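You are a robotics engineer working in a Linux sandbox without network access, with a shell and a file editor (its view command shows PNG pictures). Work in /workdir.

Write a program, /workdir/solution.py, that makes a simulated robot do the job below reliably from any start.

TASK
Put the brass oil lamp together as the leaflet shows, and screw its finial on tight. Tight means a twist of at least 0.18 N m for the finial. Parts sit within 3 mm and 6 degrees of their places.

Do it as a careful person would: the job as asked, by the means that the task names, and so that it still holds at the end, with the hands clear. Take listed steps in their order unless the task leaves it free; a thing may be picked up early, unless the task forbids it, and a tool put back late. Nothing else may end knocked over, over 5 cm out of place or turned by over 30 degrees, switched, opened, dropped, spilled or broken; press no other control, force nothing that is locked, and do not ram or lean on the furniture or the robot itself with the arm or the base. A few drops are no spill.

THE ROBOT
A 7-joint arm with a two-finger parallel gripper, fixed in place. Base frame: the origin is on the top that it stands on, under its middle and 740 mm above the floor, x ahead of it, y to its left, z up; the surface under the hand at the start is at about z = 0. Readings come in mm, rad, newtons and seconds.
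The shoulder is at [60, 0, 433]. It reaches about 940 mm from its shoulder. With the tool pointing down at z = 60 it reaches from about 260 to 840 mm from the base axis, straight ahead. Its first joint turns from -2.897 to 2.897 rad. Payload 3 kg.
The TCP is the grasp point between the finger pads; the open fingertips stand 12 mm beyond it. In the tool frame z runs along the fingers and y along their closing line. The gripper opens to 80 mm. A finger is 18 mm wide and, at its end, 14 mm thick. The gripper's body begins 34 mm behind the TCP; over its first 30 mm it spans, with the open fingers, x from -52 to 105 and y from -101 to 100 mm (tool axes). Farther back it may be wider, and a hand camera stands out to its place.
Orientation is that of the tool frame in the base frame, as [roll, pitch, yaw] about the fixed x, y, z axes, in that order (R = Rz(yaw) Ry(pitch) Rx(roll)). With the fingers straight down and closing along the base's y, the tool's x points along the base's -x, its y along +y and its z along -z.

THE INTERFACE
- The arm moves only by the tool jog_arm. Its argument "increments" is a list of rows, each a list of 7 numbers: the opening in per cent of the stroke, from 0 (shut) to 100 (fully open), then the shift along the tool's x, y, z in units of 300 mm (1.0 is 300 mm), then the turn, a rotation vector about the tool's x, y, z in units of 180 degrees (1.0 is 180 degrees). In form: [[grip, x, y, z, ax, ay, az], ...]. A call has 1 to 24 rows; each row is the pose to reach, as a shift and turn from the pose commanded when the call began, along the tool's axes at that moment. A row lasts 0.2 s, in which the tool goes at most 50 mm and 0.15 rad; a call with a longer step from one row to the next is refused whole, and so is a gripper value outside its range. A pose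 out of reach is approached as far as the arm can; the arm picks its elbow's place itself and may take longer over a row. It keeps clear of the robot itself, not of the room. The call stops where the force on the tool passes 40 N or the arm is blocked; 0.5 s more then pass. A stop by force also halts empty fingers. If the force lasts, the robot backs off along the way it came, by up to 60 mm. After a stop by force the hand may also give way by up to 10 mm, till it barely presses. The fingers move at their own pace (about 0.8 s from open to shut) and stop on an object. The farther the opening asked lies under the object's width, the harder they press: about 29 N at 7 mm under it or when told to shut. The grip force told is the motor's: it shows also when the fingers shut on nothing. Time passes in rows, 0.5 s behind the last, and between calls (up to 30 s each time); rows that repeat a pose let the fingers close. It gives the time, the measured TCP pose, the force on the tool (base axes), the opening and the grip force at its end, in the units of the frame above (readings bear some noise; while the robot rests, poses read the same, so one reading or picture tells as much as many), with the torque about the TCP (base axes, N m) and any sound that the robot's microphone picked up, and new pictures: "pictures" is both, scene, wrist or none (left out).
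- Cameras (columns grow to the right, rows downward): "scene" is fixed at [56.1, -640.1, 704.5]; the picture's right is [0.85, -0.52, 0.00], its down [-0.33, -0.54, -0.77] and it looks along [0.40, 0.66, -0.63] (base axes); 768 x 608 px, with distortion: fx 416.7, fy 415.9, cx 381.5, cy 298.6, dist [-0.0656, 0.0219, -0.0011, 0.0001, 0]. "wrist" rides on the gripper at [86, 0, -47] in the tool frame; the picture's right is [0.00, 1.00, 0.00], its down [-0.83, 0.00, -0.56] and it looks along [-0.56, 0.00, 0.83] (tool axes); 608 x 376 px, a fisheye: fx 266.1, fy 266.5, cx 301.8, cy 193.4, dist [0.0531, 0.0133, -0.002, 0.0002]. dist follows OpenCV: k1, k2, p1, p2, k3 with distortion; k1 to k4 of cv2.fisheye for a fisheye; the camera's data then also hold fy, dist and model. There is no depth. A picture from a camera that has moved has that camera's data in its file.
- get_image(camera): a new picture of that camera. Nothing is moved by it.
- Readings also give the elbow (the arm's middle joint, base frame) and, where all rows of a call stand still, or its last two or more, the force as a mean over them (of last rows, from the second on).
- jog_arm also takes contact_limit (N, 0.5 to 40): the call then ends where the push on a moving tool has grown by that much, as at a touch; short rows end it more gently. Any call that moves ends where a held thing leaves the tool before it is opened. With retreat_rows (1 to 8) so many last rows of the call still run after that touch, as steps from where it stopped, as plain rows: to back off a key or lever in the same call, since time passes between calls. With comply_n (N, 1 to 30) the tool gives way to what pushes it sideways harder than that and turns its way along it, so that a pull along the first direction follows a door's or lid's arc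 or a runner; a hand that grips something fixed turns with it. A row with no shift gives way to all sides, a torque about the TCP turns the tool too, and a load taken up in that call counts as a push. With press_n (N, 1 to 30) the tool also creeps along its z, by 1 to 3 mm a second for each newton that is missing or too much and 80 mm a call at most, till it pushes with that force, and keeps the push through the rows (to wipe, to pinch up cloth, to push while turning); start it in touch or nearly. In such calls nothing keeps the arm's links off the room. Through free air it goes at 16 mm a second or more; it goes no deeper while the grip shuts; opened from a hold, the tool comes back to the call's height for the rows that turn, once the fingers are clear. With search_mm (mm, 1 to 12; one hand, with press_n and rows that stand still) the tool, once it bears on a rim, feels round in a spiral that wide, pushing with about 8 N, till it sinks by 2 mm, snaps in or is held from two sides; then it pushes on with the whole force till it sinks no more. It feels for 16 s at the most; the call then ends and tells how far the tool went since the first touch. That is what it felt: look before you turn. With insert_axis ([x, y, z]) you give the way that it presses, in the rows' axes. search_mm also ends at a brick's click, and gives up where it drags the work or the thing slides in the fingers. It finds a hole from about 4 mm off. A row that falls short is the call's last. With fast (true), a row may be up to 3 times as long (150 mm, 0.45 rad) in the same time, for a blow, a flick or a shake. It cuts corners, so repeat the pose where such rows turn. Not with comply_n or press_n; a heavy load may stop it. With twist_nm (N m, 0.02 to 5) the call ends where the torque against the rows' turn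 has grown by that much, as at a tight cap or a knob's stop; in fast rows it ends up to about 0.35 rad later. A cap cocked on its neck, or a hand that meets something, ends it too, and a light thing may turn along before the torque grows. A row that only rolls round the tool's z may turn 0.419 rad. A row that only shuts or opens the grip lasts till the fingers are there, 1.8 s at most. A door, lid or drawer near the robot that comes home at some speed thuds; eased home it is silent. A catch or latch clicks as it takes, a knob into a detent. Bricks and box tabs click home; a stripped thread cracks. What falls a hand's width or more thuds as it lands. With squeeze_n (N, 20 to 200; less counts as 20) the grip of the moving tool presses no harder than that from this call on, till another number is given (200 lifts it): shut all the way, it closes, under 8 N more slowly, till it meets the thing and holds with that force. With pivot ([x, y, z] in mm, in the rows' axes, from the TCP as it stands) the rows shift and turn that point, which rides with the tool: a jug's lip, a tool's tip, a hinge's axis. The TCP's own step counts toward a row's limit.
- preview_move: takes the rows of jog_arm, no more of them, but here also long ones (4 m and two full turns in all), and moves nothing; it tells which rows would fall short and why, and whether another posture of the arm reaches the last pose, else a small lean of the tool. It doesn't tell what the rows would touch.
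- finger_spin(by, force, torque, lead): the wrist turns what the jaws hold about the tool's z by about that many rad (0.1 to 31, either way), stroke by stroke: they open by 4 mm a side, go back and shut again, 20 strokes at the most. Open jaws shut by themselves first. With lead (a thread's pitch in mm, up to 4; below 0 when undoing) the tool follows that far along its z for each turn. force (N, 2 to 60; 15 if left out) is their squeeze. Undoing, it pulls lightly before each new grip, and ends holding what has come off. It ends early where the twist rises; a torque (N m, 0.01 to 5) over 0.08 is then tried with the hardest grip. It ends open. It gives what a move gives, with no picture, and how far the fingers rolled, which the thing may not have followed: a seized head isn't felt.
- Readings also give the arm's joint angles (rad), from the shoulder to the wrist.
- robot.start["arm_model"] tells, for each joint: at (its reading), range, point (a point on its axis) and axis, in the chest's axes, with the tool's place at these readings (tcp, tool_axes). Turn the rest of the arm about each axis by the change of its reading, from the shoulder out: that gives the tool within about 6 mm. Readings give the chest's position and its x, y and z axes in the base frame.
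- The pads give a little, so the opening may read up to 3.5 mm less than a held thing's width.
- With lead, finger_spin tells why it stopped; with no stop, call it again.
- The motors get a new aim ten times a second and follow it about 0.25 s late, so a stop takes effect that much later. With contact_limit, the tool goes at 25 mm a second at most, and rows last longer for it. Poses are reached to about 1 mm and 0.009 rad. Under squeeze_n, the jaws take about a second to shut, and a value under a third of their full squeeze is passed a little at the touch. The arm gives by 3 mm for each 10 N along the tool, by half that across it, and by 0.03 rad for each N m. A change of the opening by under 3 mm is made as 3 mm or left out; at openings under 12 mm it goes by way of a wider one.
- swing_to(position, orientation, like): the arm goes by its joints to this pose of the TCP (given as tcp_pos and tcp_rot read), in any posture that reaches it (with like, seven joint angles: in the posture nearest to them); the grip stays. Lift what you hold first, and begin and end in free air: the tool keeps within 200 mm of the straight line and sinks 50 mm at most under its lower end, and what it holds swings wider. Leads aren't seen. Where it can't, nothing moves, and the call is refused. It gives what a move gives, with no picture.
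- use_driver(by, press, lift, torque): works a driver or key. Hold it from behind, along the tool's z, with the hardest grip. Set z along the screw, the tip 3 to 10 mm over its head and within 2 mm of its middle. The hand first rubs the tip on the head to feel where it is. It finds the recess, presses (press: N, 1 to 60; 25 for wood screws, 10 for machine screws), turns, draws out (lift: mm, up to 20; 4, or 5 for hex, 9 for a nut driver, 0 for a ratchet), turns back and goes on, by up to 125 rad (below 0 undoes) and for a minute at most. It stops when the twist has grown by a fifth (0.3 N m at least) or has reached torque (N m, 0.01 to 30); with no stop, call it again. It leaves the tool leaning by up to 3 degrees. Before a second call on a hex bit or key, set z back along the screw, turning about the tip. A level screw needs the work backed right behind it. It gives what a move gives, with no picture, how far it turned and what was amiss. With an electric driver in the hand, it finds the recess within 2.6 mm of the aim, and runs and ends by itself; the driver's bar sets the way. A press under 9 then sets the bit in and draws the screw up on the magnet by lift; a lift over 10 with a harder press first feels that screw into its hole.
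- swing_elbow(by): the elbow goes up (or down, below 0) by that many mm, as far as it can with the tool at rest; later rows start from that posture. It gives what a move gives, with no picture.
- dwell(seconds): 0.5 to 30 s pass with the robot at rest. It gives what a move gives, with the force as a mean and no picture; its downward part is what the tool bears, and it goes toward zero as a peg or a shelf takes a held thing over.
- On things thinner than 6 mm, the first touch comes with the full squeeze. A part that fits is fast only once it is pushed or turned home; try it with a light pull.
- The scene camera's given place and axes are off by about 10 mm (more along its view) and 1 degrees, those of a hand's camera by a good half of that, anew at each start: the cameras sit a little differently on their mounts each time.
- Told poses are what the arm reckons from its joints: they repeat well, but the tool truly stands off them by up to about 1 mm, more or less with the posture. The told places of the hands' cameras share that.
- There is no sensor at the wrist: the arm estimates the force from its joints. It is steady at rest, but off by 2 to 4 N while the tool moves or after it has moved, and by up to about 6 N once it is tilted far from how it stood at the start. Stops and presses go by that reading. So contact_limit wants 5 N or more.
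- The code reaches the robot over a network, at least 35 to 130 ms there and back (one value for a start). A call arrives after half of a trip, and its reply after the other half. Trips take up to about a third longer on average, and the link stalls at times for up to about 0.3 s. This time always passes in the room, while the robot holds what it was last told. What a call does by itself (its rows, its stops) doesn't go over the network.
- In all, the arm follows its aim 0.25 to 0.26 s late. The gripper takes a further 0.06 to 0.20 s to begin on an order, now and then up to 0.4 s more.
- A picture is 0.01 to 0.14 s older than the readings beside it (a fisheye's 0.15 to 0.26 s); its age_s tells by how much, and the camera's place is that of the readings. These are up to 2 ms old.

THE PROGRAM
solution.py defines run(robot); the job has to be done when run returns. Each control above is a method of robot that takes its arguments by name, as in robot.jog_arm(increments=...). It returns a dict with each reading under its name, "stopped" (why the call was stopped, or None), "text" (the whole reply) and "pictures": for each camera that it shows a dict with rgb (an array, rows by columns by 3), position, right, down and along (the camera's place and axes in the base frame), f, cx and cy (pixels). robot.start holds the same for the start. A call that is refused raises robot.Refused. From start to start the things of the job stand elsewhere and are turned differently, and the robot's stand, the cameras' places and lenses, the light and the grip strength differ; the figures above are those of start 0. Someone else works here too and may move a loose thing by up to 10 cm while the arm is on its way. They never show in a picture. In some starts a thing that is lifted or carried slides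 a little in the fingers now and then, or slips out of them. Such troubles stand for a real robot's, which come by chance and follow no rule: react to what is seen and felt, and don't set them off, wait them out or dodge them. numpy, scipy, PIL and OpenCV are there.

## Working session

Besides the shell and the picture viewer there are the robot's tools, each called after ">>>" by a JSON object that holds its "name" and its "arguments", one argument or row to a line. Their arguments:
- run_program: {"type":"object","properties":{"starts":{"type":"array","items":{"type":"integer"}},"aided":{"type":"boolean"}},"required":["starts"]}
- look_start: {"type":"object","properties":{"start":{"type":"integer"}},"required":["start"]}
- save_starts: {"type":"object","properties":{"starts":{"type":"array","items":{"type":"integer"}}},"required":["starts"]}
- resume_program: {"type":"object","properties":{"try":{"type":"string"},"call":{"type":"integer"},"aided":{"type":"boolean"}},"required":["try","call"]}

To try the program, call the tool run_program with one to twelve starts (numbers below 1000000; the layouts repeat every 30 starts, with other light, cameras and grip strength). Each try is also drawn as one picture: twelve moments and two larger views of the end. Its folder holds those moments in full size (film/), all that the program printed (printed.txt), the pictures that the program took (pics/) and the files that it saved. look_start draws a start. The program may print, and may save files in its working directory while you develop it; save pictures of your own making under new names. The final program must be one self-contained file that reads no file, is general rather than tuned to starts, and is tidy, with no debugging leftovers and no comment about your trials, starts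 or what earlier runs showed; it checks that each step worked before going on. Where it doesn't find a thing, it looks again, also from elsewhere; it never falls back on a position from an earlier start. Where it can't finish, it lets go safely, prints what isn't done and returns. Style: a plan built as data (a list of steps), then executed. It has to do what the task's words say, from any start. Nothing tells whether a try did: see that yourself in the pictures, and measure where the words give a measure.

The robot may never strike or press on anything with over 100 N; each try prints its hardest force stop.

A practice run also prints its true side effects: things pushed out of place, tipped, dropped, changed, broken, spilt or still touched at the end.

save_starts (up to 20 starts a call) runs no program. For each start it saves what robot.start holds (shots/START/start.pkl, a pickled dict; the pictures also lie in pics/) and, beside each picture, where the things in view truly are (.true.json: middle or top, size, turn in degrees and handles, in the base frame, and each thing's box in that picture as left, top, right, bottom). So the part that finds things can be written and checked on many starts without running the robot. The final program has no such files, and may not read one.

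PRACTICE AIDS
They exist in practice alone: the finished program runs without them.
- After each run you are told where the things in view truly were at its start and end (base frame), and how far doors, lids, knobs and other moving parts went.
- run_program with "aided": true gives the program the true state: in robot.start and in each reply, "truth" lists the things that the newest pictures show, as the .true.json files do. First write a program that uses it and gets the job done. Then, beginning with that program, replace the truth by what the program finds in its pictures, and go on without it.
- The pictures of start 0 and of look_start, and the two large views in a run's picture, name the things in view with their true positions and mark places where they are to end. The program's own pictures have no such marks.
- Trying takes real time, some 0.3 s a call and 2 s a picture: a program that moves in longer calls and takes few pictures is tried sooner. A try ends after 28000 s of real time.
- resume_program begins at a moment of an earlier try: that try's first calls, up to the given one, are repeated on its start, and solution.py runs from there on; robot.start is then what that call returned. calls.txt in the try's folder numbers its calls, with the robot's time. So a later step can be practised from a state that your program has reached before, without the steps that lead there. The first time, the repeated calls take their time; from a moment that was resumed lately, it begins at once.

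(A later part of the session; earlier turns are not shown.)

>>> {"name": "run_program", "arguments": {
  "starts": [120,121,122,123,124,125,127,128,129,131,132,133],
  "aided": true
}}

```text
start 120: the program ran to its end; ended at 692 s after 280 calls; force stops 0; side effects: none; picture: runs/034_start120/film.png
truly, at the start (base frame, mm): lamp foot middle [405.0, 174.0, 103.0], turned 129.0 degrees; bell piece middle [381.0, -61.0, 9.0], turned -131.0 degrees; vase piece middle [825.0, 337.0, 15.0], turned -138.0 degrees; disc piece middle [288.0, -59.0, 6.0], turned -145.0 degrees; spool piece middle [502.0, 264.0, 12.0], turned -3.0 degrees; large oil dish middle [500.0, 13.0, 13.0], turned -8.0 degrees; ball piece middle [568.0, 121.0, 10.0], turned 75.0 degrees; small oil dish middle [567.0, 364.0, 11.0], turned 63.0 degrees; cone piece middle [269.0, -228.0, 6.0], turned -83.0 degrees; finial middle [732.0, 255.0, 14.0], turned 158.0 degrees; leaflet middle [684.0, -93.0, 133.0], turned -135.0 degrees
truly, at the end (base frame, mm): lamp foot middle [405.0, 174.0, 103.0], turned 128.0 degrees; bell piece middle [405.0, 174.0, 41.0], turned -120.0 degrees; vase piece middle [404.0, 173.0, 65.0], turned 82.0 degrees; disc piece middle [404.0, 174.0, 86.0], turned -105.0 degrees; large oil dish middle [404.0, 174.0, 129.0], turned -17.0 degrees; ball piece middle [405.0, 174.0, 152.0], turned 35.0 degrees; small oil dish middle [405.0, 174.0, 173.0], turned -8.0 degrees; cone piece middle [404.0, 174.0, 190.0], turned -30.0 degrees; finial middle [405.0, 174.0, 218.0], turned -99.0 degrees; leaflet middle [684.0, -93.0, 133.0], turned -135.0 degrees
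The lamp is put together and its finial is tight.

start 121: the program ran to its end; ended at 728 s after 297 calls; force stops 0; side effects: none; picture: runs/034_start121/film.png
truly, at the start (base frame, mm): lamp foot middle [406.0, 127.0, 103.0], turned 25.0 degrees; bell piece middle [570.0, 56.0, 9.0], turned 18.0 degrees; vase piece middle [530.0, 247.0, 15.0], turned 139.0 degrees; disc piece middle [681.0, 38.0, 6.0], turned 0.0 degrees; spool piece middle [471.0, 294.0, 12.0], turned 114.0 degrees; large oil dish middle [691.0, 271.0, 13.0], turned -6.0 degrees; ball piece middle [279.0, 108.0, 10.0], turned 99.0 degrees; small oil dish middle [348.0, 281.0, 11.0], turned 170.0 degrees; cone piece middle [710.0, 100.0, 6.0], turned 33.0 degrees; finial middle [204.0, 109.0, 14.0], turned -128.0 degrees; leaflet middle [424.0, 460.0, 133.0], turned -5.0 degrees
truly, at the end (base frame, mm): lamp foot middle [406.0, 127.0, 103.0], turned 25.0 degrees; bell piece middle [406.0, 126.0, 41.0], turned 21.0 degrees; vase piece middle [406.0, 127.0, 65.0], turned 152.0 degrees; disc piece middle [406.0, 126.0, 86.0], turned -41.0 degrees; spool piece middle [407.0, 127.0, 104.0], turned 154.0 degrees; large oil dish middle [406.0, 126.0, 129.0], turned -96.0 degrees; ball piece middle [407.0, 127.0, 152.0], turned -152.0 degrees; small oil dish middle [406.0, 126.0, 173.0], turned -1.0 degrees; cone piece middle [406.0, 126.0, 190.0], turned -27.0 degrees; finial middle [406.0, 127.0, 218.0], turned -86.0 degrees; leaflet middle [424.0, 460.0, 133.0], turned -5.0 degrees
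The lamp is put together and its finial is tight.

start 122: the program ran to its end; ended at 108 s after 50 calls; force stops 0; side effects: none; picture: runs/034_start122/film.png
truly, at the start (base frame, mm): lamp foot middle [295.0, 228.0, 103.0], turned -8.0 degrees; bell piece middle [170.0, 165.0, 9.0], turned -98.0 degrees; vase piece middle [303.0, 551.0, 15.0], turned -122.0 degrees; disc piece middle [188.0, 37.0, 6.0], turned -53.0 degrees; spool piece middle [177.0, 461.0, 12.0], turned 18.0 degrees; large oil dish middle [345.0, 18.0, 13.0], turned 33.0 degrees; ball piece middle [184.0, 298.0, 10.0], turned 163.0 degrees; small oil dish middle [100.0, 261.0, 11.0], turned -88.0 degrees; cone piece middle [226.0, -114.0, 6.0], turned -125.0 degrees; finial middle [253.0, 331.0, 14.0], turned 14.0 degrees; leaflet middle [535.0, 333.0, 133.0], turned -94.0 degrees
truly, at the end (base frame, mm): lamp foot middle [295.0, 228.0, 103.0], turned -8.0 degrees; bell piece middle [173.0, 164.0, 9.0], turned -100.0 degrees; vase piece middle [303.0, 551.0, 15.0], turned -122.0 degrees; disc piece middle [188.0, 37.0, 6.0], turned -53.0 degrees; spool piece middle [177.0, 461.0, 12.0], turned 18.0 degrees; large oil dish middle [345.0, 18.0, 13.0], turned 33.0 degrees; ball piece middle [184.0, 298.0, 10.0], turned 163.0 degrees; small oil dish middle [100.0, 261.0, 11.0], turned -88.0 degrees; cone piece middle [226.0, -114.0, 6.0], turned -125.0 degrees; finial middle [253.0, 331.0, 14.0], turned 14.0 degrees; leaflet middle [535.0, 333.0, 133.0], turned -94.0 degrees
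put the bell on the rod: the bell slipped out of the fingers
put the bell on the rod: no pose for it is in reach and clear
put the bell on the rod: no pose for it is in reach and clear
put the bell on the rod: no pose for it is in reach and clear
put the bell on the rod: no pose for it is in reach and clear
put the bell on the rod: no pose for it is in reach and clear
Stopped, as it did not work in 6 attempts. Not done: put the bell on the rod; put the vase on the rod; put the disc on the rod; put the spool on the rod; put the large dish on the rod; put the ball on the rod; put the small dish on the rod; put the cone on the rod; start the finial on its thread; screw the finial tight

start 123: the program ran to its end; ended at 802 s after 312 calls; force stops 0; side effects: none; picture: runs/034_start123/film.png
truly, at the start (base frame, mm): lamp foot middle [143.0, -283.0, 103.0], turned 101.0 degrees; bell piece middle [-98.0, -320.0, 9.0], turned 135.0 degrees; vase piece middle [187.0, -529.0, 15.0], turned -94.0 degrees; disc piece middle [33.0, -365.0, 6.0], turned -52.0 degrees; spool piece middle [7.0, -421.0, 12.0], turned -135.0 degrees; large oil dish middle [-263.0, -113.0, 13.0], turned 51.0 degrees; ball piece middle [74.0, -429.0, 10.0], turned -169.0 degrees; small oil dish middle [363.0, -675.0, 11.0], turned -140.0 degrees; cone piece middle [51.0, -497.0, 6.0], turned -22.0 degrees; finial middle [320.0, -320.0, 14.0], turned 58.0 degrees
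truly, at the end (base frame, mm): lamp foot middle [143.0, -283.0, 103.0], turned 101.0 degrees; bell piece middle [142.0, -282.0, 41.0], turned 77.0 degrees; vase piece middle [142.0, -283.0, 65.0], turned -173.0 degrees; disc piece middle [143.0, -282.0, 86.0], turned 27.0 degrees; large oil dish middle [143.0, -283.0, 129.0], turned 91.0 degrees; ball piece middle [142.0, -283.0, 152.0], turned 140.0 degrees; small oil dish middle [142.0, -283.0, 173.0], turned 79.0 degrees; cone piece middle [142.0, -283.0, 190.0], turned -93.0 degrees; finial middle [143.0, -283.0, 218.0], turned 104.0 degrees; leaflet middle [-215.0, -501.0, 133.0], turned 136.0 degrees
put the bell on the rod: the bell slipped out of the fingers
The lamp is put together and its finial is tight.

start 124: the program ran to its end; ended at 736 s after 304 calls; force stops 0; side effects: none; picture: runs/034_start124/film.png
truly, at the start (base frame, mm): lamp foot middle [413.0, -227.0, 103.0], turned -98.0 degrees; bell piece middle [174.0, -225.0, 9.0], turned 175.0 degrees; vase piece middle [660.0, -119.0, 15.0], turned -131.0 degrees; disc piece middle [242.0, -399.0, 6.0], turned -29.0 degrees; spool piece middle [546.0, -114.0, 12.0], turned 132.0 degrees; large oil dish middle [40.0, -265.0, 13.0], turned 13.0 degrees; ball piece middle [355.0, -100.0, 10.0], turned 93.0 degrees; small oil dish middle [256.0, -167.0, 11.0], turned 104.0 degrees; cone piece middle [206.0, -281.0, 6.0], turned -3.0 degrees; finial middle [613.0, -357.0, 14.0], turned 130.0 degrees; leaflet middle [304.0, -549.0, 133.0], turned -179.0 degrees
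truly, at the end (base frame, mm): lamp foot middle [413.0, -227.0, 103.0], turned -98.0 degrees; bell piece middle [413.0, -227.0, 41.0], turned -155.0 degrees; vase piece middle [413.0, -227.0, 65.0], turned -114.0 degrees; disc piece middle [413.0, -227.0, 86.0], turned -59.0 degrees; spool piece middle [413.0, -228.0, 104.0], turned 62.0 degrees; large oil dish middle [413.0, -227.0, 129.0], turned 71.0 degrees; ball piece middle [413.0, -227.0, 152.0], turned 43.0 degrees; small oil dish middle [413.0, -227.0, 173.0], turned 169.0 degrees; cone piece middle [413.0, -227.0, 190.0], turned 7.0 degrees; finial middle [413.0, -227.0, 218.0], turned -15.0 degrees; leaflet middle [304.0, -549.0, 133.0], turned -179.0 degrees
put the vase on the rod: the vase slipped out of the fingers
The lamp is put together and its finial is tight.

start 125: the program ran to its end; ended at 690 s after 275 calls; force stops 0; side effects: none; picture: runs/034_start125/film.png
truly, at the start (base frame, mm): lamp foot middle [411.0, 189.0, 103.0], turned 158.0 degrees; bell piece middle [674.0, 97.0, 9.0], turned 16.0 degrees; vase piece middle [523.0, 16.0, 15.0], turned -3.0 degrees; disc piece middle [537.0, 168.0, 6.0], turned -14.0 degrees; spool piece middle [253.0, 227.0, 12.0], turned -27.0 degrees; large oil dish middle [651.0, 228.0, 13.0], turned 91.0 degrees; ball piece middle [285.0, 171.0, 10.0], turned -40.0 degrees; small oil dish middle [164.0, 267.0, 11.0], turned 91.0 degrees; cone piece middle [815.0, 159.0, 6.0], turned 121.0 degrees; finial middle [346.0, 29.0, 14.0], turned 13.0 degrees
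truly, at the end (base frame, mm): lamp foot middle [411.0, 189.0, 103.0], turned 158.0 degrees; bell piece middle [411.0, 188.0, 41.0], turned -4.0 degrees; vase piece middle [411.0, 188.0, 65.0], turned -12.0 degrees; disc piece middle [411.0, 188.0, 86.0], turned -45.0 degrees; spool piece middle [411.0, 188.0, 104.0], turned -57.0 degrees; large oil dish middle [411.0, 189.0, 129.0], turned 31.0 degrees; ball piece middle [411.0, 189.0, 152.0], turned -100.0 degrees; small oil dish middle [411.0, 189.0, 173.0], turned 101.0 degrees; cone piece middle [411.0, 189.0, 190.0], turned 40.0 degrees; finial middle [411.0, 189.0, 218.0], turned -177.0 degrees; leaflet middle [342.0, 457.0, 133.0], turned -2.0 degrees
The lamp is put together and its finial is tight.

start 127: the program ran to its end; ended at 741 s after 319 calls; force stops 0; side effects: none; picture: runs/034_start127/film.png
truly, at the start (base frame, mm): lamp foot middle [393.0, -45.0, 103.0], turned -160.0 degrees; bell piece middle [291.0, -122.0, 9.0], turned -144.0 degrees; vase piece middle [443.0, 254.0, 15.0], turned 71.0 degrees; disc piece middle [127.0, -249.0, 6.0], turned -140.0 degrees; spool piece middle [598.0, 41.0, 12.0], turned 44.0 degrees; large oil dish middle [265.0, -243.0, 13.0], turned -143.0 degrees; ball piece middle [675.0, 25.0, 10.0], turned -129.0 degrees; small oil dish middle [455.0, 103.0, 11.0], turned -95.0 degrees; cone piece middle [213.0, -387.0, 6.0], turned -50.0 degrees; finial middle [503.0, 209.0, 14.0], turned 65.0 degrees
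truly, at the end (base frame, mm): lamp foot middle [393.0, -44.0, 103.0], turned -160.0 degrees; bell piece middle [392.0, -45.0, 41.0], turned -49.0 degrees; vase piece middle [393.0, -45.0, 65.0], turned -59.0 degrees; disc piece middle [393.0, -44.0, 86.0], turned -41.0 degrees; large oil dish middle [393.0, -44.0, 129.0], turned -35.0 degrees; ball piece middle [393.0, -45.0, 152.0], turned 146.0 degrees; small oil dish middle [393.0, -44.0, 173.0], turned 164.0 degrees; cone piece middle [392.0, -44.0, 190.0], turned -40.0 degrees; finial middle [393.0, -44.0, 218.0], turned -144.0 degrees; leaflet middle [556.0, -219.0, 133.0], turned -136.0 degrees
The lamp is put together and its finial is tight.

start 128: the program ran to its end; ended at 678 s after 289 calls; force stops 0; side effects: none; picture: runs/034_start128/film.png
truly, at the start (base frame, mm): lamp foot middle [575.0, 161.0, 103.0], turned 140.0 degrees; bell piece middle [255.0, 96.0, 9.0], turned -140.0 degrees; vase piece middle [469.0, 87.0, 15.0], turned 122.0 degrees; disc piece middle [311.0, 155.0, 6.0], turned -173.0 degrees; spool piece middle [432.0, 456.0, 12.0], turned 69.0 degrees; large oil dish middle [401.0, -21.0, 13.0], turned -148.0 degrees; ball piece middle [431.0, 354.0, 10.0], turned -119.0 degrees; small oil dish middle [611.0, 312.0, 11.0], turned 73.0 degrees; cone piece middle [469.0, -143.0, 6.0], turned 4.0 degrees; finial middle [738.0, 303.0, 14.0], turned -114.0 degrees; leaflet middle [731.0, -3.0, 133.0], turned -136.0 degrees
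truly, at the end (base frame, mm): lamp foot middle [575.0, 161.0, 103.0], turned 140.0 degrees; bell piece middle [575.0, 161.0, 41.0], turned -150.0 degrees; vase piece middle [575.0, 162.0, 65.0], turned 172.0 degrees; disc piece middle [575.0, 161.0, 86.0], turned 157.0 degrees; large oil dish middle [575.0, 161.0, 129.0], turned -158.0 degrees; ball piece middle [575.0, 162.0, 152.0], turned 171.0 degrees; small oil dish middle [575.0, 161.0, 173.0], turned 13.0 degrees; cone piece middle [575.0, 161.0, 190.0], turned 94.0 degrees; finial middle [575.0, 161.0, 218.0], turned 26.0 degrees; leaflet middle [731.0, -3.0, 133.0], turned -136.0 degrees
The lamp is put together and its finial is tight.

start 129: the program ran to its end; ended at 893 s after 382 calls; force stops 0; side effects: none; picture: runs/034_start129/film.png
truly, at the start (base frame, mm): lamp foot middle [238.0, 399.0, 103.0], turned -167.0 degrees; bell piece middle [184.0, 135.0, 9.0], turned -68.0 degrees; vase piece middle [469.0, 615.0, 15.0], turned -133.0 degrees; disc piece middle [131.0, 266.0, 6.0], turned 28.0 degrees; spool piece middle [318.0, 552.0, 12.0], turned 4.0 degrees; large oil dish middle [326.0, 131.0, 13.0], turned -94.0 degrees; ball piece middle [229.0, 591.0, 10.0], turned 114.0 degrees; small oil dish middle [173.0, 684.0, 11.0], turned -61.0 degrees; cone piece middle [324.0, 9.0, 6.0], turned -114.0 degrees; finial middle [267.0, 702.0, 14.0], turned 136.0 degrees; leaflet middle [543.0, 263.0, 133.0], turned -84.0 degrees
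truly, at the end (base frame, mm): lamp foot middle [238.0, 399.0, 103.0], turned -167.0 degrees; bell piece middle [238.0, 400.0, 41.0], turned -18.0 degrees; vase piece middle [238.0, 400.0, 65.0], turned 155.0 degrees; disc piece middle [239.0, 400.0, 86.0], turned -31.0 degrees; large oil dish middle [238.0, 399.0, 129.0], turned -74.0 degrees; ball piece middle [239.0, 400.0, 152.0], turned 140.0 degrees; small oil dish middle [239.0, 400.0, 173.0], turned -162.0 degrees; cone piece middle [238.0, 400.0, 190.0], turned -75.0 degrees; finial middle [238.0, 399.0, 218.0], turned -152.0 degrees; leaflet middle [543.0, 263.0, 133.0], turned -84.0 degrees
put the disc on the rod: the disc slipped out of the fingers
put the disc on the rod: the disc slipped out of the fingers
put the ball on the rod: the ball slipped out of the fingers
start the finial on its thread: the finial slipped out of the fingers
The lamp is put together and its finial is tight.

start 131: the program ran to its end; ended at 757 s after 327 calls; force stops 0; side effects: none; picture: runs/034_start131/film.png
truly, at the start (base frame, mm): lamp foot middle [447.0, 14.0, 103.0], turned -161.0 degrees; bell piece middle [264.0, 109.0, 9.0], turned -175.0 degrees; vase piece middle [606.0, 300.0, 15.0], turned -2.0 degrees; disc piece middle [316.0, 185.0, 6.0], turned 166.0 degrees; spool piece middle [355.0, 129.0, 12.0], turned 161.0 degrees; large oil dish middle [210.0, -200.0, 13.0], turned 168.0 degrees; ball piece middle [590.0, 178.0, 10.0], turned 146.0 degrees; small oil dish middle [340.0, -88.0, 11.0], turned -47.0 degrees; cone piece middle [419.0, -117.0, 6.0], turned -134.0 degrees; finial middle [553.0, 96.0, 14.0], turned -72.0 degrees; leaflet middle [577.0, -215.0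, 133.0], turned -129.0 degrees
truly, at the end (base frame, mm): lamp foot middle [447.0, 14.0, 103.0], turned -161.0 degrees; bell piece middle [447.0, 14.0, 41.0], turned 152.0 degrees; vase piece middle [447.0, 14.0, 65.0], turned -82.0 degrees; disc piece middle [446.0, 14.0, 86.0], turned 106.0 degrees; spool piece middle [446.0, 15.0, 104.0], turned 124.0 degrees; large oil dish middle [446.0, 14.0, 129.0], turned -143.0 degrees; ball piece middle [447.0, 14.0, 152.0], turned 121.0 degrees; small oil dish middle [447.0, 14.0, 173.0], turned -8.0 degrees; cone piece middle [447.0, 14.0, 190.0], turned 27.0 degrees; finial middle [447.0, 14.0, 218.0], turned 30.0 degrees; leaflet middle [577.0, -215.0, 133.0], turned -129.0 degrees
put the ball on the rod: the ball slipped out of the fingers
The lamp is put together and its finial is tight.

start 132: the program ran to its end; ended at 752 s after 320 calls; force stops 0; side effects: none; picture: runs/034_start132/film.png
truly, at the start (base frame, mm): lamp foot middle [476.0, 79.0, 103.0], turned -153.0 degrees; bell piece middle [280.0, -8.0, 9.0], turned -168.0 degrees; vase piece middle [731.0, 270.0, 15.0], turned -6.0 degrees; disc piece middle [322.0, -103.0, 6.0], turned -146.0 degrees; spool piece middle [566.0, 196.0, 12.0], turned -32.0 degrees; large oil dish middle [168.0, -223.0, 13.0], turned -146.0 degrees; ball piece middle [527.0, 289.0, 10.0], turned 103.0 degrees; small oil dish middle [312.0, 131.0, 11.0], turned -60.0 degrees; cone piece middle [373.0, -21.0, 6.0], turned 38.0 degrees; finial middle [338.0, 323.0, 14.0], turned -177.0 degrees
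truly, at the end (base frame, mm): lamp foot middle [476.0, 79.0, 103.0], turned -153.0 degrees; bell piece middle [476.0, 79.0, 41.0], turned -159.0 degrees; vase piece middle [476.0, 78.0, 65.0], turned -77.0 degrees; disc piece middle [475.0, 79.0, 86.0], turned -121.0 degrees; spool piece middle [475.0, 79.0, 104.0], turned -91.0 degrees; large oil dish middle [475.0, 79.0, 129.0], turned -76.0 degrees; ball piece middle [476.0, 79.0, 152.0], turned 23.0 degrees; small oil dish middle [476.0, 79.0, 173.0], turned -101.0 degrees; cone piece middle [475.0, 79.0, 190.0], turned 134.0 degrees; finial middle [476.0, 79.0, 218.0], turned -122.0 degrees; leaflet middle [678.0, -82.0, 133.0], turned -138.0 degrees
put the cone on the rod: the cone slipped out of the fingers
The lamp is put together and its finial is tight.

start 133: the program ran to its end; ended at 827 s after 371 calls; force stops 0; side effects: none; picture: runs/034_start133/film.png
truly, at the start (base frame, mm): lamp foot middle [385.0, 160.0, 103.0], turned 104.0 degrees; bell piece middle [292.0, 46.0, 9.0], turned -132.0 degrees; vase piece middle [544.0, 333.0, 15.0], turned 83.0 degrees; disc piece middle [358.0, -18.0, 6.0], turned -153.0 degrees; spool piece middle [661.0, 253.0, 12.0], turned 114.0 degrees; large oil dish middle [219.0, -175.0, 13.0], turned -124.0 degrees; ball piece middle [522.0, 432.0, 10.0], turned -142.0 degrees; small oil dish middle [595.0, 149.0, 11.0], turned 116.0 degrees; cone piece middle [461.0, 49.0, 6.0], turned -167.0 degrees; finial middle [676.0, 186.0, 14.0], turned -41.0 degrees
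truly, at the end (base frame, mm): lamp foot middle [385.0, 160.0, 103.0], turned 104.0 degrees; bell piece middle [385.0, 160.0, 41.0], turned -63.0 degrees; vase piece middle [385.0, 160.0, 65.0], turned 12.0 degrees; disc piece middle [385.0, 160.0, 86.0], turned -138.0 degrees; large oil dish middle [385.0, 161.0, 129.0], turned -49.0 degrees; ball piece middle [384.0, 160.0, 152.0], turned 128.0 degrees; small oil dish middle [385.0, 160.0, 173.0], turned 56.0 degrees; cone piece middle [384.0, 160.0, 190.0], turned -167.0 degrees; finial middle [385.0, 160.0, 218.0], turned 46.0 degrees; leaflet middle [645.0, -61.0, 133.0], turned -134.0 degrees
put the spool on the rod: the spool slipped out of the fingers
put the large dish on the rod: the large dish slipped out of the fingers
The lamp is put together and its finial is tight.
```

```bash
cd /workdir; cat runs/034_start122/trace.txt | cut -c1-260 | head -70; for n in 120 121 123 124 125 127 128 129 131 132 133; do echo "== $n"; grep -a "finger_spin screw_tight\|  wrench" runs/034_start$n/trace.txt | head -9 | sed 's/! finger_spin screw_tight tcp//; s/the commanded pose.*//; s/gap.*F \[[^]]*\]//; s/\[(.*//' | cut -c1-130 | tr '\n' ' ' | tr -s ' '; echo; done
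```

```text
   4.6   pic 0 survey tcp [ 55.5 399.5 399.9] gap 80.0
   8.0   pic 1 survey tcp [313.4 308.3 399.9] gap 80.0
  11.5   pic 2 survey tcp [453.2  72.7 399.6] gap 80.0
  11.5 calibrate [-1.8 -2.7  0.5] spread 0.07 tips 0 things 8 named 8
  17.6   pic 3 calibrate>look_down_on tcp [341.3 207.5 244.7] gap 80.0
  21.6   pic 4 calibrate>look_down_on tcp [328.8 264.4 244.8] gap 80.0
  24.5   ! swing off True [ 1.6 -0.1 -0.6  2.7 -0.5  0.9 -0.5] [ 1.5 -0.1 -0.4  2.7 -0.5  0.9 -0.5]
  25.3   pic 5 calibrate>look_down_on tcp [273.2 272.1 245.2] gap 80.0
  25.3 calibrate [-0.6 -3.1 -0.3] spread 0.09 tips 0 things 10 named 10
  25.3 calibrate [ 0.7 -3.6 -0.3] spread 0.11 tips 3 things 10 named 10
  25.3 search ['vase', 'spool', 'finial', 'ball', 'small dish', 'bell', 'large dish', 'cone', 'disc']
  35.5   ! detour 5
  44.6   pic 6 thread>fetch>take tcp [178.6 164.4  65.2] gap 55.9
  44.6     close bell moved [-0.2 -0.   0. ] lean 0 n 88 bore 1 res 0.25 err [-0.5 -0.1  0. ] tilt 0
  46.7   pic 7 thread>fetch>take tcp [177.5 164.1  56.4] gap 55.9
  46.7     close bell moved [-0.3 -0.   0. ] lean 0 n 88 bore 1 res 0.23 err [-0.4 -0.2  0. ] tilt 0
  51.9   pic 8 thread>fetch>take tcp [171.  165.5  16.3] gap 39.1
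  51.9     close bell moved [ 2.1  1.  -0. ] lean 0 n 54 bore 0 res 0.17 err [ 1.7 -0.3 -0. ] tilt 0
  53.4   ! jog_arm thread>fetch>take>leave>move tcp [179.1 163.3  64.7] gap 5.1 F [-1.7, -0.6, -0.9] stopped in row 5: the held thing left the tool; the commanded pose is now the measured one  
  55.0   X check_hold Failure the bell slipped out of the fingers
  55.0   X take Failure the bell slipped out of the fingers
  57.3   ! detour 4
  67.2   pic 9 is_seated>sits_at tcp [369.5 284.5 100.2] gap 79.8
  67.2     height bell None [92.  0.  0.] [173.0, 164.0, 9.0]
  72.3   pic 10 is_seated>sits_at tcp [250.9 309.8 100.3] gap 79.8
  72.3     height bell None [92.  0.  0.] [173.0, 164.0, 9.0]
  72.3 sits_at bell False real 118 q [ 0.2  0.6  0.7  2.5 -1.2  0.7 -3.2]
  74.4   X travel OutOfReach no clear way leads there
  74.4   X visit OutOfReach no pose for it is in reach and clear
  74.4   X take OutOfReach no pose for it is in reach and clear
  78.2   X visit OutOfReach no pose for it is in reach and clear
  78.2   X take OutOfReach no pose for it is in reach and clear
  80.2   X visit OutOfReach no pose for it is in reach and clear
  80.2   X take OutOfReach no pose for it is in reach and clear
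  80.2 sits_at bell False real 137 q [ 0.2  0.6  0.7  2.5 -1.2  0.7 -3.2]
  81.5   X travel OutOfReach no clear way leads there
  81.5   X visit OutOfReach no pose for it is in reach and clear
  81.5   X take OutOfReach no pose for it is in reach and clear
  86.0   X visit OutOfReach no pose for it is in reach and clear
  86.0   X take OutOfReach no pose for it is in reach and clear
  87.7   X visit OutOfReach no pose for it is in reach and clear
  87.7   X take OutOfReach no pose for it is in reach and clear
  87.7 sits_at bell False real 157 q [ 0.2  0.6  0.7  2.5 -1.2  0.7 -3.2]
  88.9   X travel OutOfReach no clear way leads there
  88.9   X visit OutOfReach no pose for it is in reach and clear
  88.9   X take OutOfReach no pose for it is in reach and clear
  92.5   X visit OutOfReach no pose for it is in reach and clear
  92.5   X take OutOfReach no pose for it is in reach and clear
  94.6   X visit OutOfReach no pose for it is in reach and clear
  94.6   X take OutOfReach no pose for it is in reach and clear
  94.6 sits_at bell False real 168 q [ 0.2  0.6  0.7  2.5 -1.2  0.7 -3.2]
  96.0   X travel OutOfReach no clear way leads there
  96.0   X visit OutOfReach no pose for it is in reach and clear
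  96.0   X take OutOfReach no pose for it is in reach and clear
  99.7   X visit OutOfReach no pose for it is in reach and clear
  99.7   X take OutOfReach no pose for it is in reach and clear
 101.4   X visit OutOfReach no pose for it is in reach and clear
 101.4   X take OutOfReach no pose for it is in reach and clear
 101.4 sits_at bell False real 177 q [ 0.2  0.6  0.7  2.5 -1.2  0.7 -3.2]
 102.6   X travel OutOfReach no clear way leads there
 102.6   X visit OutOfReach no pose for it is in reach and clear
 102.6   X take OutOfReach no pose for it is in reach and clear
 106.3   X visit OutOfReach no pose for it is in reach and clear
 106.3   X take OutOfReach no pose for it is in reach and clear
 108.1   X visit OutOfReach no pose for it is in reach and clear
 108.1   X take OutOfReach no pose for it is in reach and clear
 108.1 sits_at bell False real 184 q [ 0.2  0.6  0.7  2.5 -1.2  0.7 -3.2]
== 120
 577.9 [403.9 172.9 214.8] 20.071 650.6 [403.7 173.9 213.7] 12.689 659.4 wrench True (-85.0, 129.0) (-88.0, 129.0) 667.3 wrench False (-88.0, 129.0) (-98.0, 128.0) 674.9 wrench False (-98.0, 128.0) (-98.0, 128.0) 682.8 wrench False (-98.0, 128.0) (-99.0, 128.0) 
== 121
 632.3 [406.5 127.2 215.5] 20.246 693.6 [406.6 127.2 212.2] the twist at the wrist rose to the torque asked for 11.484 702.6 wrench False (-54.0, 25.0) (-66.0, 25.0) 710.8 wrench False (-66.0, 25.0) (-70.0, 25.0) 718.7 wrench False (-70.0, 25.0) (-86.0, 25.0) 
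== 123
 630.8 [ 142.6 -283. 215.6] 20.246 692.3 [ 142.9 -283. 212.9] 12.252 703.2 wrench False (123.0, 101.0) (122.0, 101.0) 754.3 [ 142.6 -282.9 217.2] the twist at the wrist rose to the torque asked for 2.025 768.7 [ 141.9 -283.4 214.6] the twist at the wrist rose to the torque asked for 0.017 777.1 wrench False (105.0, 101.0) (105.0, 101.0) 785.1 wrench False (105.0, 101.0) (104.0, 101.0) 792.8 wrench False (104.0, 101.0) (104.0, 101.0) 
== 124
 639.1 [ 412.6 -227.5 214.3] 19.897 700.1 [ 412.8 -227.9 213. ] the twist at the wrist rose to the torque asked for 12.06 709.8 wrench False (4.0, -98.0) (-14.0, -98.0) 718.0 wrench False (-14.0, -98.0) (-15.0, -98.0) 726.3 wrench False (-15.0, -98.0) (-15.0, -98.0) 
== 125
 586.0 [410.3 189.4 213.7] 20.071 656.6 [410.3 189. 211.6] the twist at the wrist rose to the torque asked for 11.554 665.4 wrench False (-140.0, 158.0) (-166.0, 158.0) 673.1 wrench False (-166.0, 158.0) (-171.0, 158.0) 680.8 wrench False (-171.0, 158.0) (-177.0, 158.0) 
== 127
 647.3 [393. -44.9 214. ] 21.118 708.1 [394.1 -46.6 211.5] the twist at the wrist rose to the torque asked for 10.385 716.6 wrench False (-131.0, -160.0) (-142.0, -160.0) 724.1 wrench False (-142.0, -160.0) (-143.0, -160.0) 731.9 wrench False (-143.0, -160.0) (-144.0, -160.0) 
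== 128
 575.1 [575. 161.3 214.8] 20.071 644.7 [574.7 161. 211.8] the twist at the wrist rose to the torque asked for 11.729 653.3 wrench False (53.0, 140.0) (27.0, 140.0) 661.4 wrench False (27.0, 140.0) (27.0, 140.0) 669.3 wrench False (27.0, 140.0) (26.0, 140.0) 
== 129
 791.7 [238.2 399. 214.7] 20.42 859.6 [238.4 399.1 211.8] the twist at the wrist rose to the torque asked for 11.816 868.3 wrench False (-126.0, -167.0) (-150.0, -167.0) 876.5 wrench False (-150.0, -167.0) (-151.0, -167.0) 884.8 wrench False (-151.0, -167.0) (-152.0, -167.0) 
== 131
 654.6 [446.5 14.6 215.5] 19.897 727.0 [447. 14.2 212.5] the twist at the wrist rose to the torque asked for 13.073 735.5 wrench False (48.0, -161.0) (37.0, -161.0) 743.1 wrench False (37.0, -161.0) (34.0, -161.0) 750.5 wrench False (34.0, -161.0) (30.0, -161.0) 
== 132
 648.1 [476.3 78.9 214. ] 19.897 718.8 [476.2 79.1 212.4] the twist at the wrist rose to the torque asked for 11.729 727.9 wrench False (-96.0, -153.0) (-120.0, -153.0) 735.7 wrench False (-120.0, -153.0) (-121.0, -153.0) 743.7 wrench False (-121.0, -153.0) (-122.0, -153.0) 
== 133
 729.1 [384.7 160.5 213.3] 20.071 791.7 [384.6 160.5 212.4] the twist at the wrist rose to the torque asked for 11.606 800.7 wrench False (65.0, 104.0) (49.0, 104.0) 809.4 wrench False (49.0, 104.0) (47.0, 104.0) 818.3 wrench False (47.0, 104.0) (46.0, 104.0) 
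```

```bash
cd /workdir && ls && wc -l src/* && cat src/a_head.py src/b_body.py
```

```text
all_truth.txt
body.py
cam.py
core.py
dev_job.py
dev_t1.py
dev_tail.py
dev_truth.py
exp_base.py
job.py
kin0.py
mk.sh
mont.py
pics
runs
shots
solution.py
src
start0
tmp
tr.sh
vt.py
   12 src/a_head.py
  222 src/b_body.py
  144 src/c_parts.py
  292 src/d_see.py
  241 src/e_arm.py
  223 src/f_world.py
  526 src/g_job.py
 1660 total
from bisect import insort
from contextlib import suppress
from functools import cached_property
from itertools import islice, pairwise, takewhile
from typing import Callable, NamedTuple

import cv2
import numpy as np
from scipy import ndimage
from scipy.optimize import least_squares, linear_sum_assignment
from scipy.spatial import ConvexHull
from scipy.spatial.transform import Rotation


# ---------------------------------------------------------------- geometry

UP = np.array([0.0, 0.0, 1.0])


def unit(v):
    return v / np.linalg.norm(v, axis=-1, keepdims=True)


def heading(angle):
    return np.array([np.cos(angle), np.sin(angle), 0.0])


def square_to(axis):
    """Two unit vectors square to an axis and to each other."""
    u = unit(np.cross(axis, [0.6, 0.48, 0.64] if abs(axis @ [0.6, 0.48, 0.64]) < 0.9 else UP))
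    return u, np.cross(axis, u)


def spin(vector):
    return Rotation.from_rotvec(vector).as_matrix()


def rotvec(matrix):
    return Rotation.from_matrix(matrix).as_rotvec()


def wrap(angle):
    return (angle + np.pi) % (2 * np.pi) - np.pi


def hand_down(azimuth, tilt=0.0):
    """Tool axes with the camera toward azimuth; a tilt over 0 raises the camera."""
    x = heading(azimuth)
    return np.column_stack([x, np.cross(-UP, x), -UP]) @ spin([0, tilt, 0])


class Pose(NamedTuple):
    p: np.ndarray
    R: np.ndarray

    def shifted(self, shift):
        return Pose(self.p + shift, self.R)

    def at_height(self, z):
        return Pose(np.array([self.p[0], self.p[1], z]), self.R)

    def rolled(self, angle):
        return Pose(self.p, self.R @ spin([0, 0, angle]))

    def is_like(self, other, shift=70.0, turn=0.6):
        return np.linalg.norm(self.p - other.p) < shift and np.linalg.norm(rotvec(self.R.T @ other.R)) < turn

    def between(self, other, step, turn_step):
        """Evenly spaced poses after this one, up to the other."""
        shift, turn = other.p - self.p, rotvec(self.R.T @ other.R)
        n = max(1, int(np.ceil(max(np.linalg.norm(shift) / step, np.linalg.norm(turn) / turn_step))))
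        return [Pose(self.p + shift * k / n, self.R @ spin(turn * k / n)) for k in range(1, n + 1)]


# ---------------------------------------------------------------- the arm's model

SHOULDER = np.array([60.0, 0.0, 433.0])
LINKS = [(0, 0, 0), (0, 0, -1), (0, 316, 1), (82.5, 0, 1), (-82.5, 384, -1), (0, 0, 1), (88, 0, 1)]
JOINT_SIGN = np.array([1, 1, 1, -1, 1, -1, 1])
JOINT_ZERO = np.array([0, 0, 0, 0, 0, np.pi, np.pi])
JOINT_LOW = np.array([-2.86, -1.72, -2.86, 0.52, -2.86, -0.57, -3.64])
JOINT_HIGH = np.array([2.86, 1.72, 2.86, 3.01, 2.86, 3.12, 2.07])
JOINT_SPARE = np.array([0.2, 0.2, 0.2, 0.08, 0.2, 0.2, 0.2])
TOOL_LENGTH = 207.1


def bearing_of(point):
    return np.arctan2(point[1], point[0] - SHOULDER[0])


def link_frames(q):
    """The frames of the seven links and of the tool, as 4 x 4 matrices."""
    frame = np.eye(4)
    frame[:3, 3] = SHOULDER
    frames = []
    for (a, d, quarter), angle in zip(LINKS, JOINT_SIGN * q + JOINT_ZERO):
        c, s, flat = np.cos(angle), np.sin(angle), 1 - abs(quarter)
        frame = frame @ np.array([[c, -s, 0, a],
                                  [s * flat, c * flat, -quarter, -d * quarter],
                                  [s * quarter, c * quarter, flat, d * flat],
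                                  [0, 0, 0, 1]])
        frames.append(frame)
    tool = frame.copy()
    tool[:3, 3] += TOOL_LENGTH * frame[:3, 2]
    return np.array(frames + [tool])


def tool_pose(q):
    frame = link_frames(q)[7]
    return Pose(frame[:3, 3], frame[:3, :3])


def solve_joints(pose, q):
    """Joint angles near q for a pose, kept off their limits; None if there are none."""
    q = np.array(q, float)
    for k in range(24):
        frames = link_frames(q)
        p, R = frames[7, :3, 3], frames[7, :3, :3]
        error = np.r_[(pose.p - p) / 300, rotvec(pose.R @ R.T)]
        axes = frames[:7, :3, 2] * JOINT_SIGN[:, None]
        jacobian = np.hstack([np.cross(axes, p - frames[:7, :3, 3]) / 300, axes]).T
        left, gains, right = np.linalg.svd(jacobian)
        push = np.clip(q, JOINT_LOW + JOINT_SPARE, JOINT_HIGH - JOINT_SPARE) - q
        idle = right[6]
        slide = np.clip(idle @ push / (idle ** 2 @ (push != 0) + 0.01), -0.25, 0.25) if k < 16 else 0.0
        if np.abs(error).max() < 2e-3 and abs(slide) < 0.02:
            return q if np.all((q > JOINT_LOW + 0.06) & (q < JOINT_HIGH - 0.06)) else None
        step = right[:6].T @ (left.T @ error * gains / (gains ** 2 + 1e-4))
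        q += step * min(1.0, 0.4 / max(np.abs(step).max(), 1e-9)) + slide * idle
    return None


def postures(pose):
    """Joint angles for a pose: with the elbow up, with it out to either side, and with the wrist turned over."""
    wrist = pose.p - TOOL_LENGTH * pose.R[:, 2] - SHOULDER
    bearing = np.clip(np.arctan2(wrist[1], wrist[0]), -2.6, 2.6)
    azimuth = np.arctan2(pose.R[1, 1], pose.R[0, 1]) + np.pi / 2
    high = wrist[2] > -80 and np.linalg.norm(wrist) < 400
    elbow = np.array([-1.0, -0.6, 1.1, 2.9, 0.9, 0.7, -0.6] if high else [0.8, 0.7, -0.8, 2.6, 1.5, 0.1, -1.5])
    turned = np.array([0, 0.7, 0, 2.2, 2.6, 0.1, -2.6])
    mirror = np.array([-1, 1, -1, 1, -1, 1, -1])
    for seed in ([0, 0.7, 0, 2.2, 0, 0.1, 0], elbow, elbow * mirror, turned, turned * mirror):
        roll = wrap(bearing + np.pi - azimuth + seed[6] + 0.79) - 0.79
        q = solve_joints(pose, [bearing + seed[0], *seed[1:6], roll])
        if q is not None:
            yield q


def strain(q):
    """How close a posture comes to the joints' limits; 0 is well inside them."""
    return np.sum(np.maximum(0.65 - np.minimum(q - JOINT_LOW, JOINT_HIGH - q), 0) ** 2)


def box_points(x, y, z, spacing=14.0):
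    """Points on the faces of a box, as spheres without a radius."""
    lines = [np.linspace(a, b, int(np.ceil((b - a) / spacing)) + 1) for a, b in (x, y, z)]
    grid = np.stack(np.meshgrid(*lines), -1).reshape(-1, 3)
    outer = np.any((grid == grid.min(0)) | (grid == grid.max(0)), axis=1)
    return np.c_[grid[outer], np.zeros(outer.sum())]


HAND = np.vstack([
    box_points((-21, 21), (-102, 102), (-76, -35)),
    box_points((-32, 32), (-104, 104), (-110, -76)),
    box_points((-53, -31), (-17, 17), (-84, -45)),
    box_points((-32, 32), (-90, -40), (-138, -108)),
    [(93, y, -67, 18) for y in (-6, 6)],
    [(x, 0, -105 + 0.38 * x, 9) for x in (35, 48, 61, 74)],
    [(0, 0, z, 47) for z in (-140, -170, -200, -230)],
])
ARM_SPHERES = {
    2: [(0, 0, -100, 62), (60, 50, 0, 65)],
    3: [(0, 0, 50, 62), (-82, 95, 0, 62)],
    4: [(0, 0, 0, 56), (0, 45, 0, 56), (0, 80, 0, 54), (0, 75, -60, 45), (0, 60, -120, 48),
        (0, 25, -175, 56), (0, 0, -230, 60)],
    5: [(45, 0, 0, 52)],
}


def finger_points(gap):
    finger = np.vstack([box_points((-9, 9), (gap / 2, gap / 2 + 14), (-6, 12), 7.0),
                        box_points((-10, 10), (gap / 2 + 6, gap / 2 + 26), (-35, -12), 10.0)])
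    return np.vstack([finger, finger * [1, -1, 1, 1]])


def placed(spheres, R, p):
    spheres = np.asarray(spheres, float)
    return np.c_[spheres[:, :3] @ R.T + p, spheres[:, 3]]


def arm_spheres(q):
    frames = link_frames(q)
    return np.vstack([placed(s, frames[k, :3, :3], frames[k, :3, 3]) for k, s in ARM_SPHERES.items()])


# ---------------------------------------------------------------- obstacles

class Post(NamedTuple):
    """An upright cylinder that the robot keeps a margin from."""
    xy: tuple
    radius: float
    top: float
    margin: float
    bottom: float = -50.0

    def distance(self, points):
        out = np.hypot(*(points[:, :2] - self.xy).T) - self.radius
        over = np.maximum(points[:, 2] - self.top, self.bottom - points[:, 2])
        return np.where((out > 0) & (over > 0), np.hypot(out, over), np.maximum(out, over))


class Block(NamedTuple):
    """A convex body, given by its faces, that the robot keeps a margin from."""
    normals: np.ndarray
    offsets: np.ndarray
    margin: float

    def distance(self, points):
        return (points @ self.normals.T - self.offsets).max(axis=1)


def room_left(spheres, obstacles):
    """The least distance beyond the margins; below 0 is too close."""
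    return min((o.distance(spheres[:, :3]) - spheres[:, 3]).min() - o.margin for o in obstacles)


STAND = [
    Block(np.vstack([np.eye(3), -np.eye(3)]), np.array([152, 222, 100, 200, 122, -68]), 5.0),
    Post((0, 0), 95, 70, 5.0),
    Post(SHOULDER[:2], 72, 300, 10.0, bottom=100),
    Post((0, 0), 105, 190, 10.0, bottom=100),
    Post(SHOULDER[:2], 105, 480, 10.0, bottom=300),
    Post((-165, 185), 45, 2000, 25.0),
]
```

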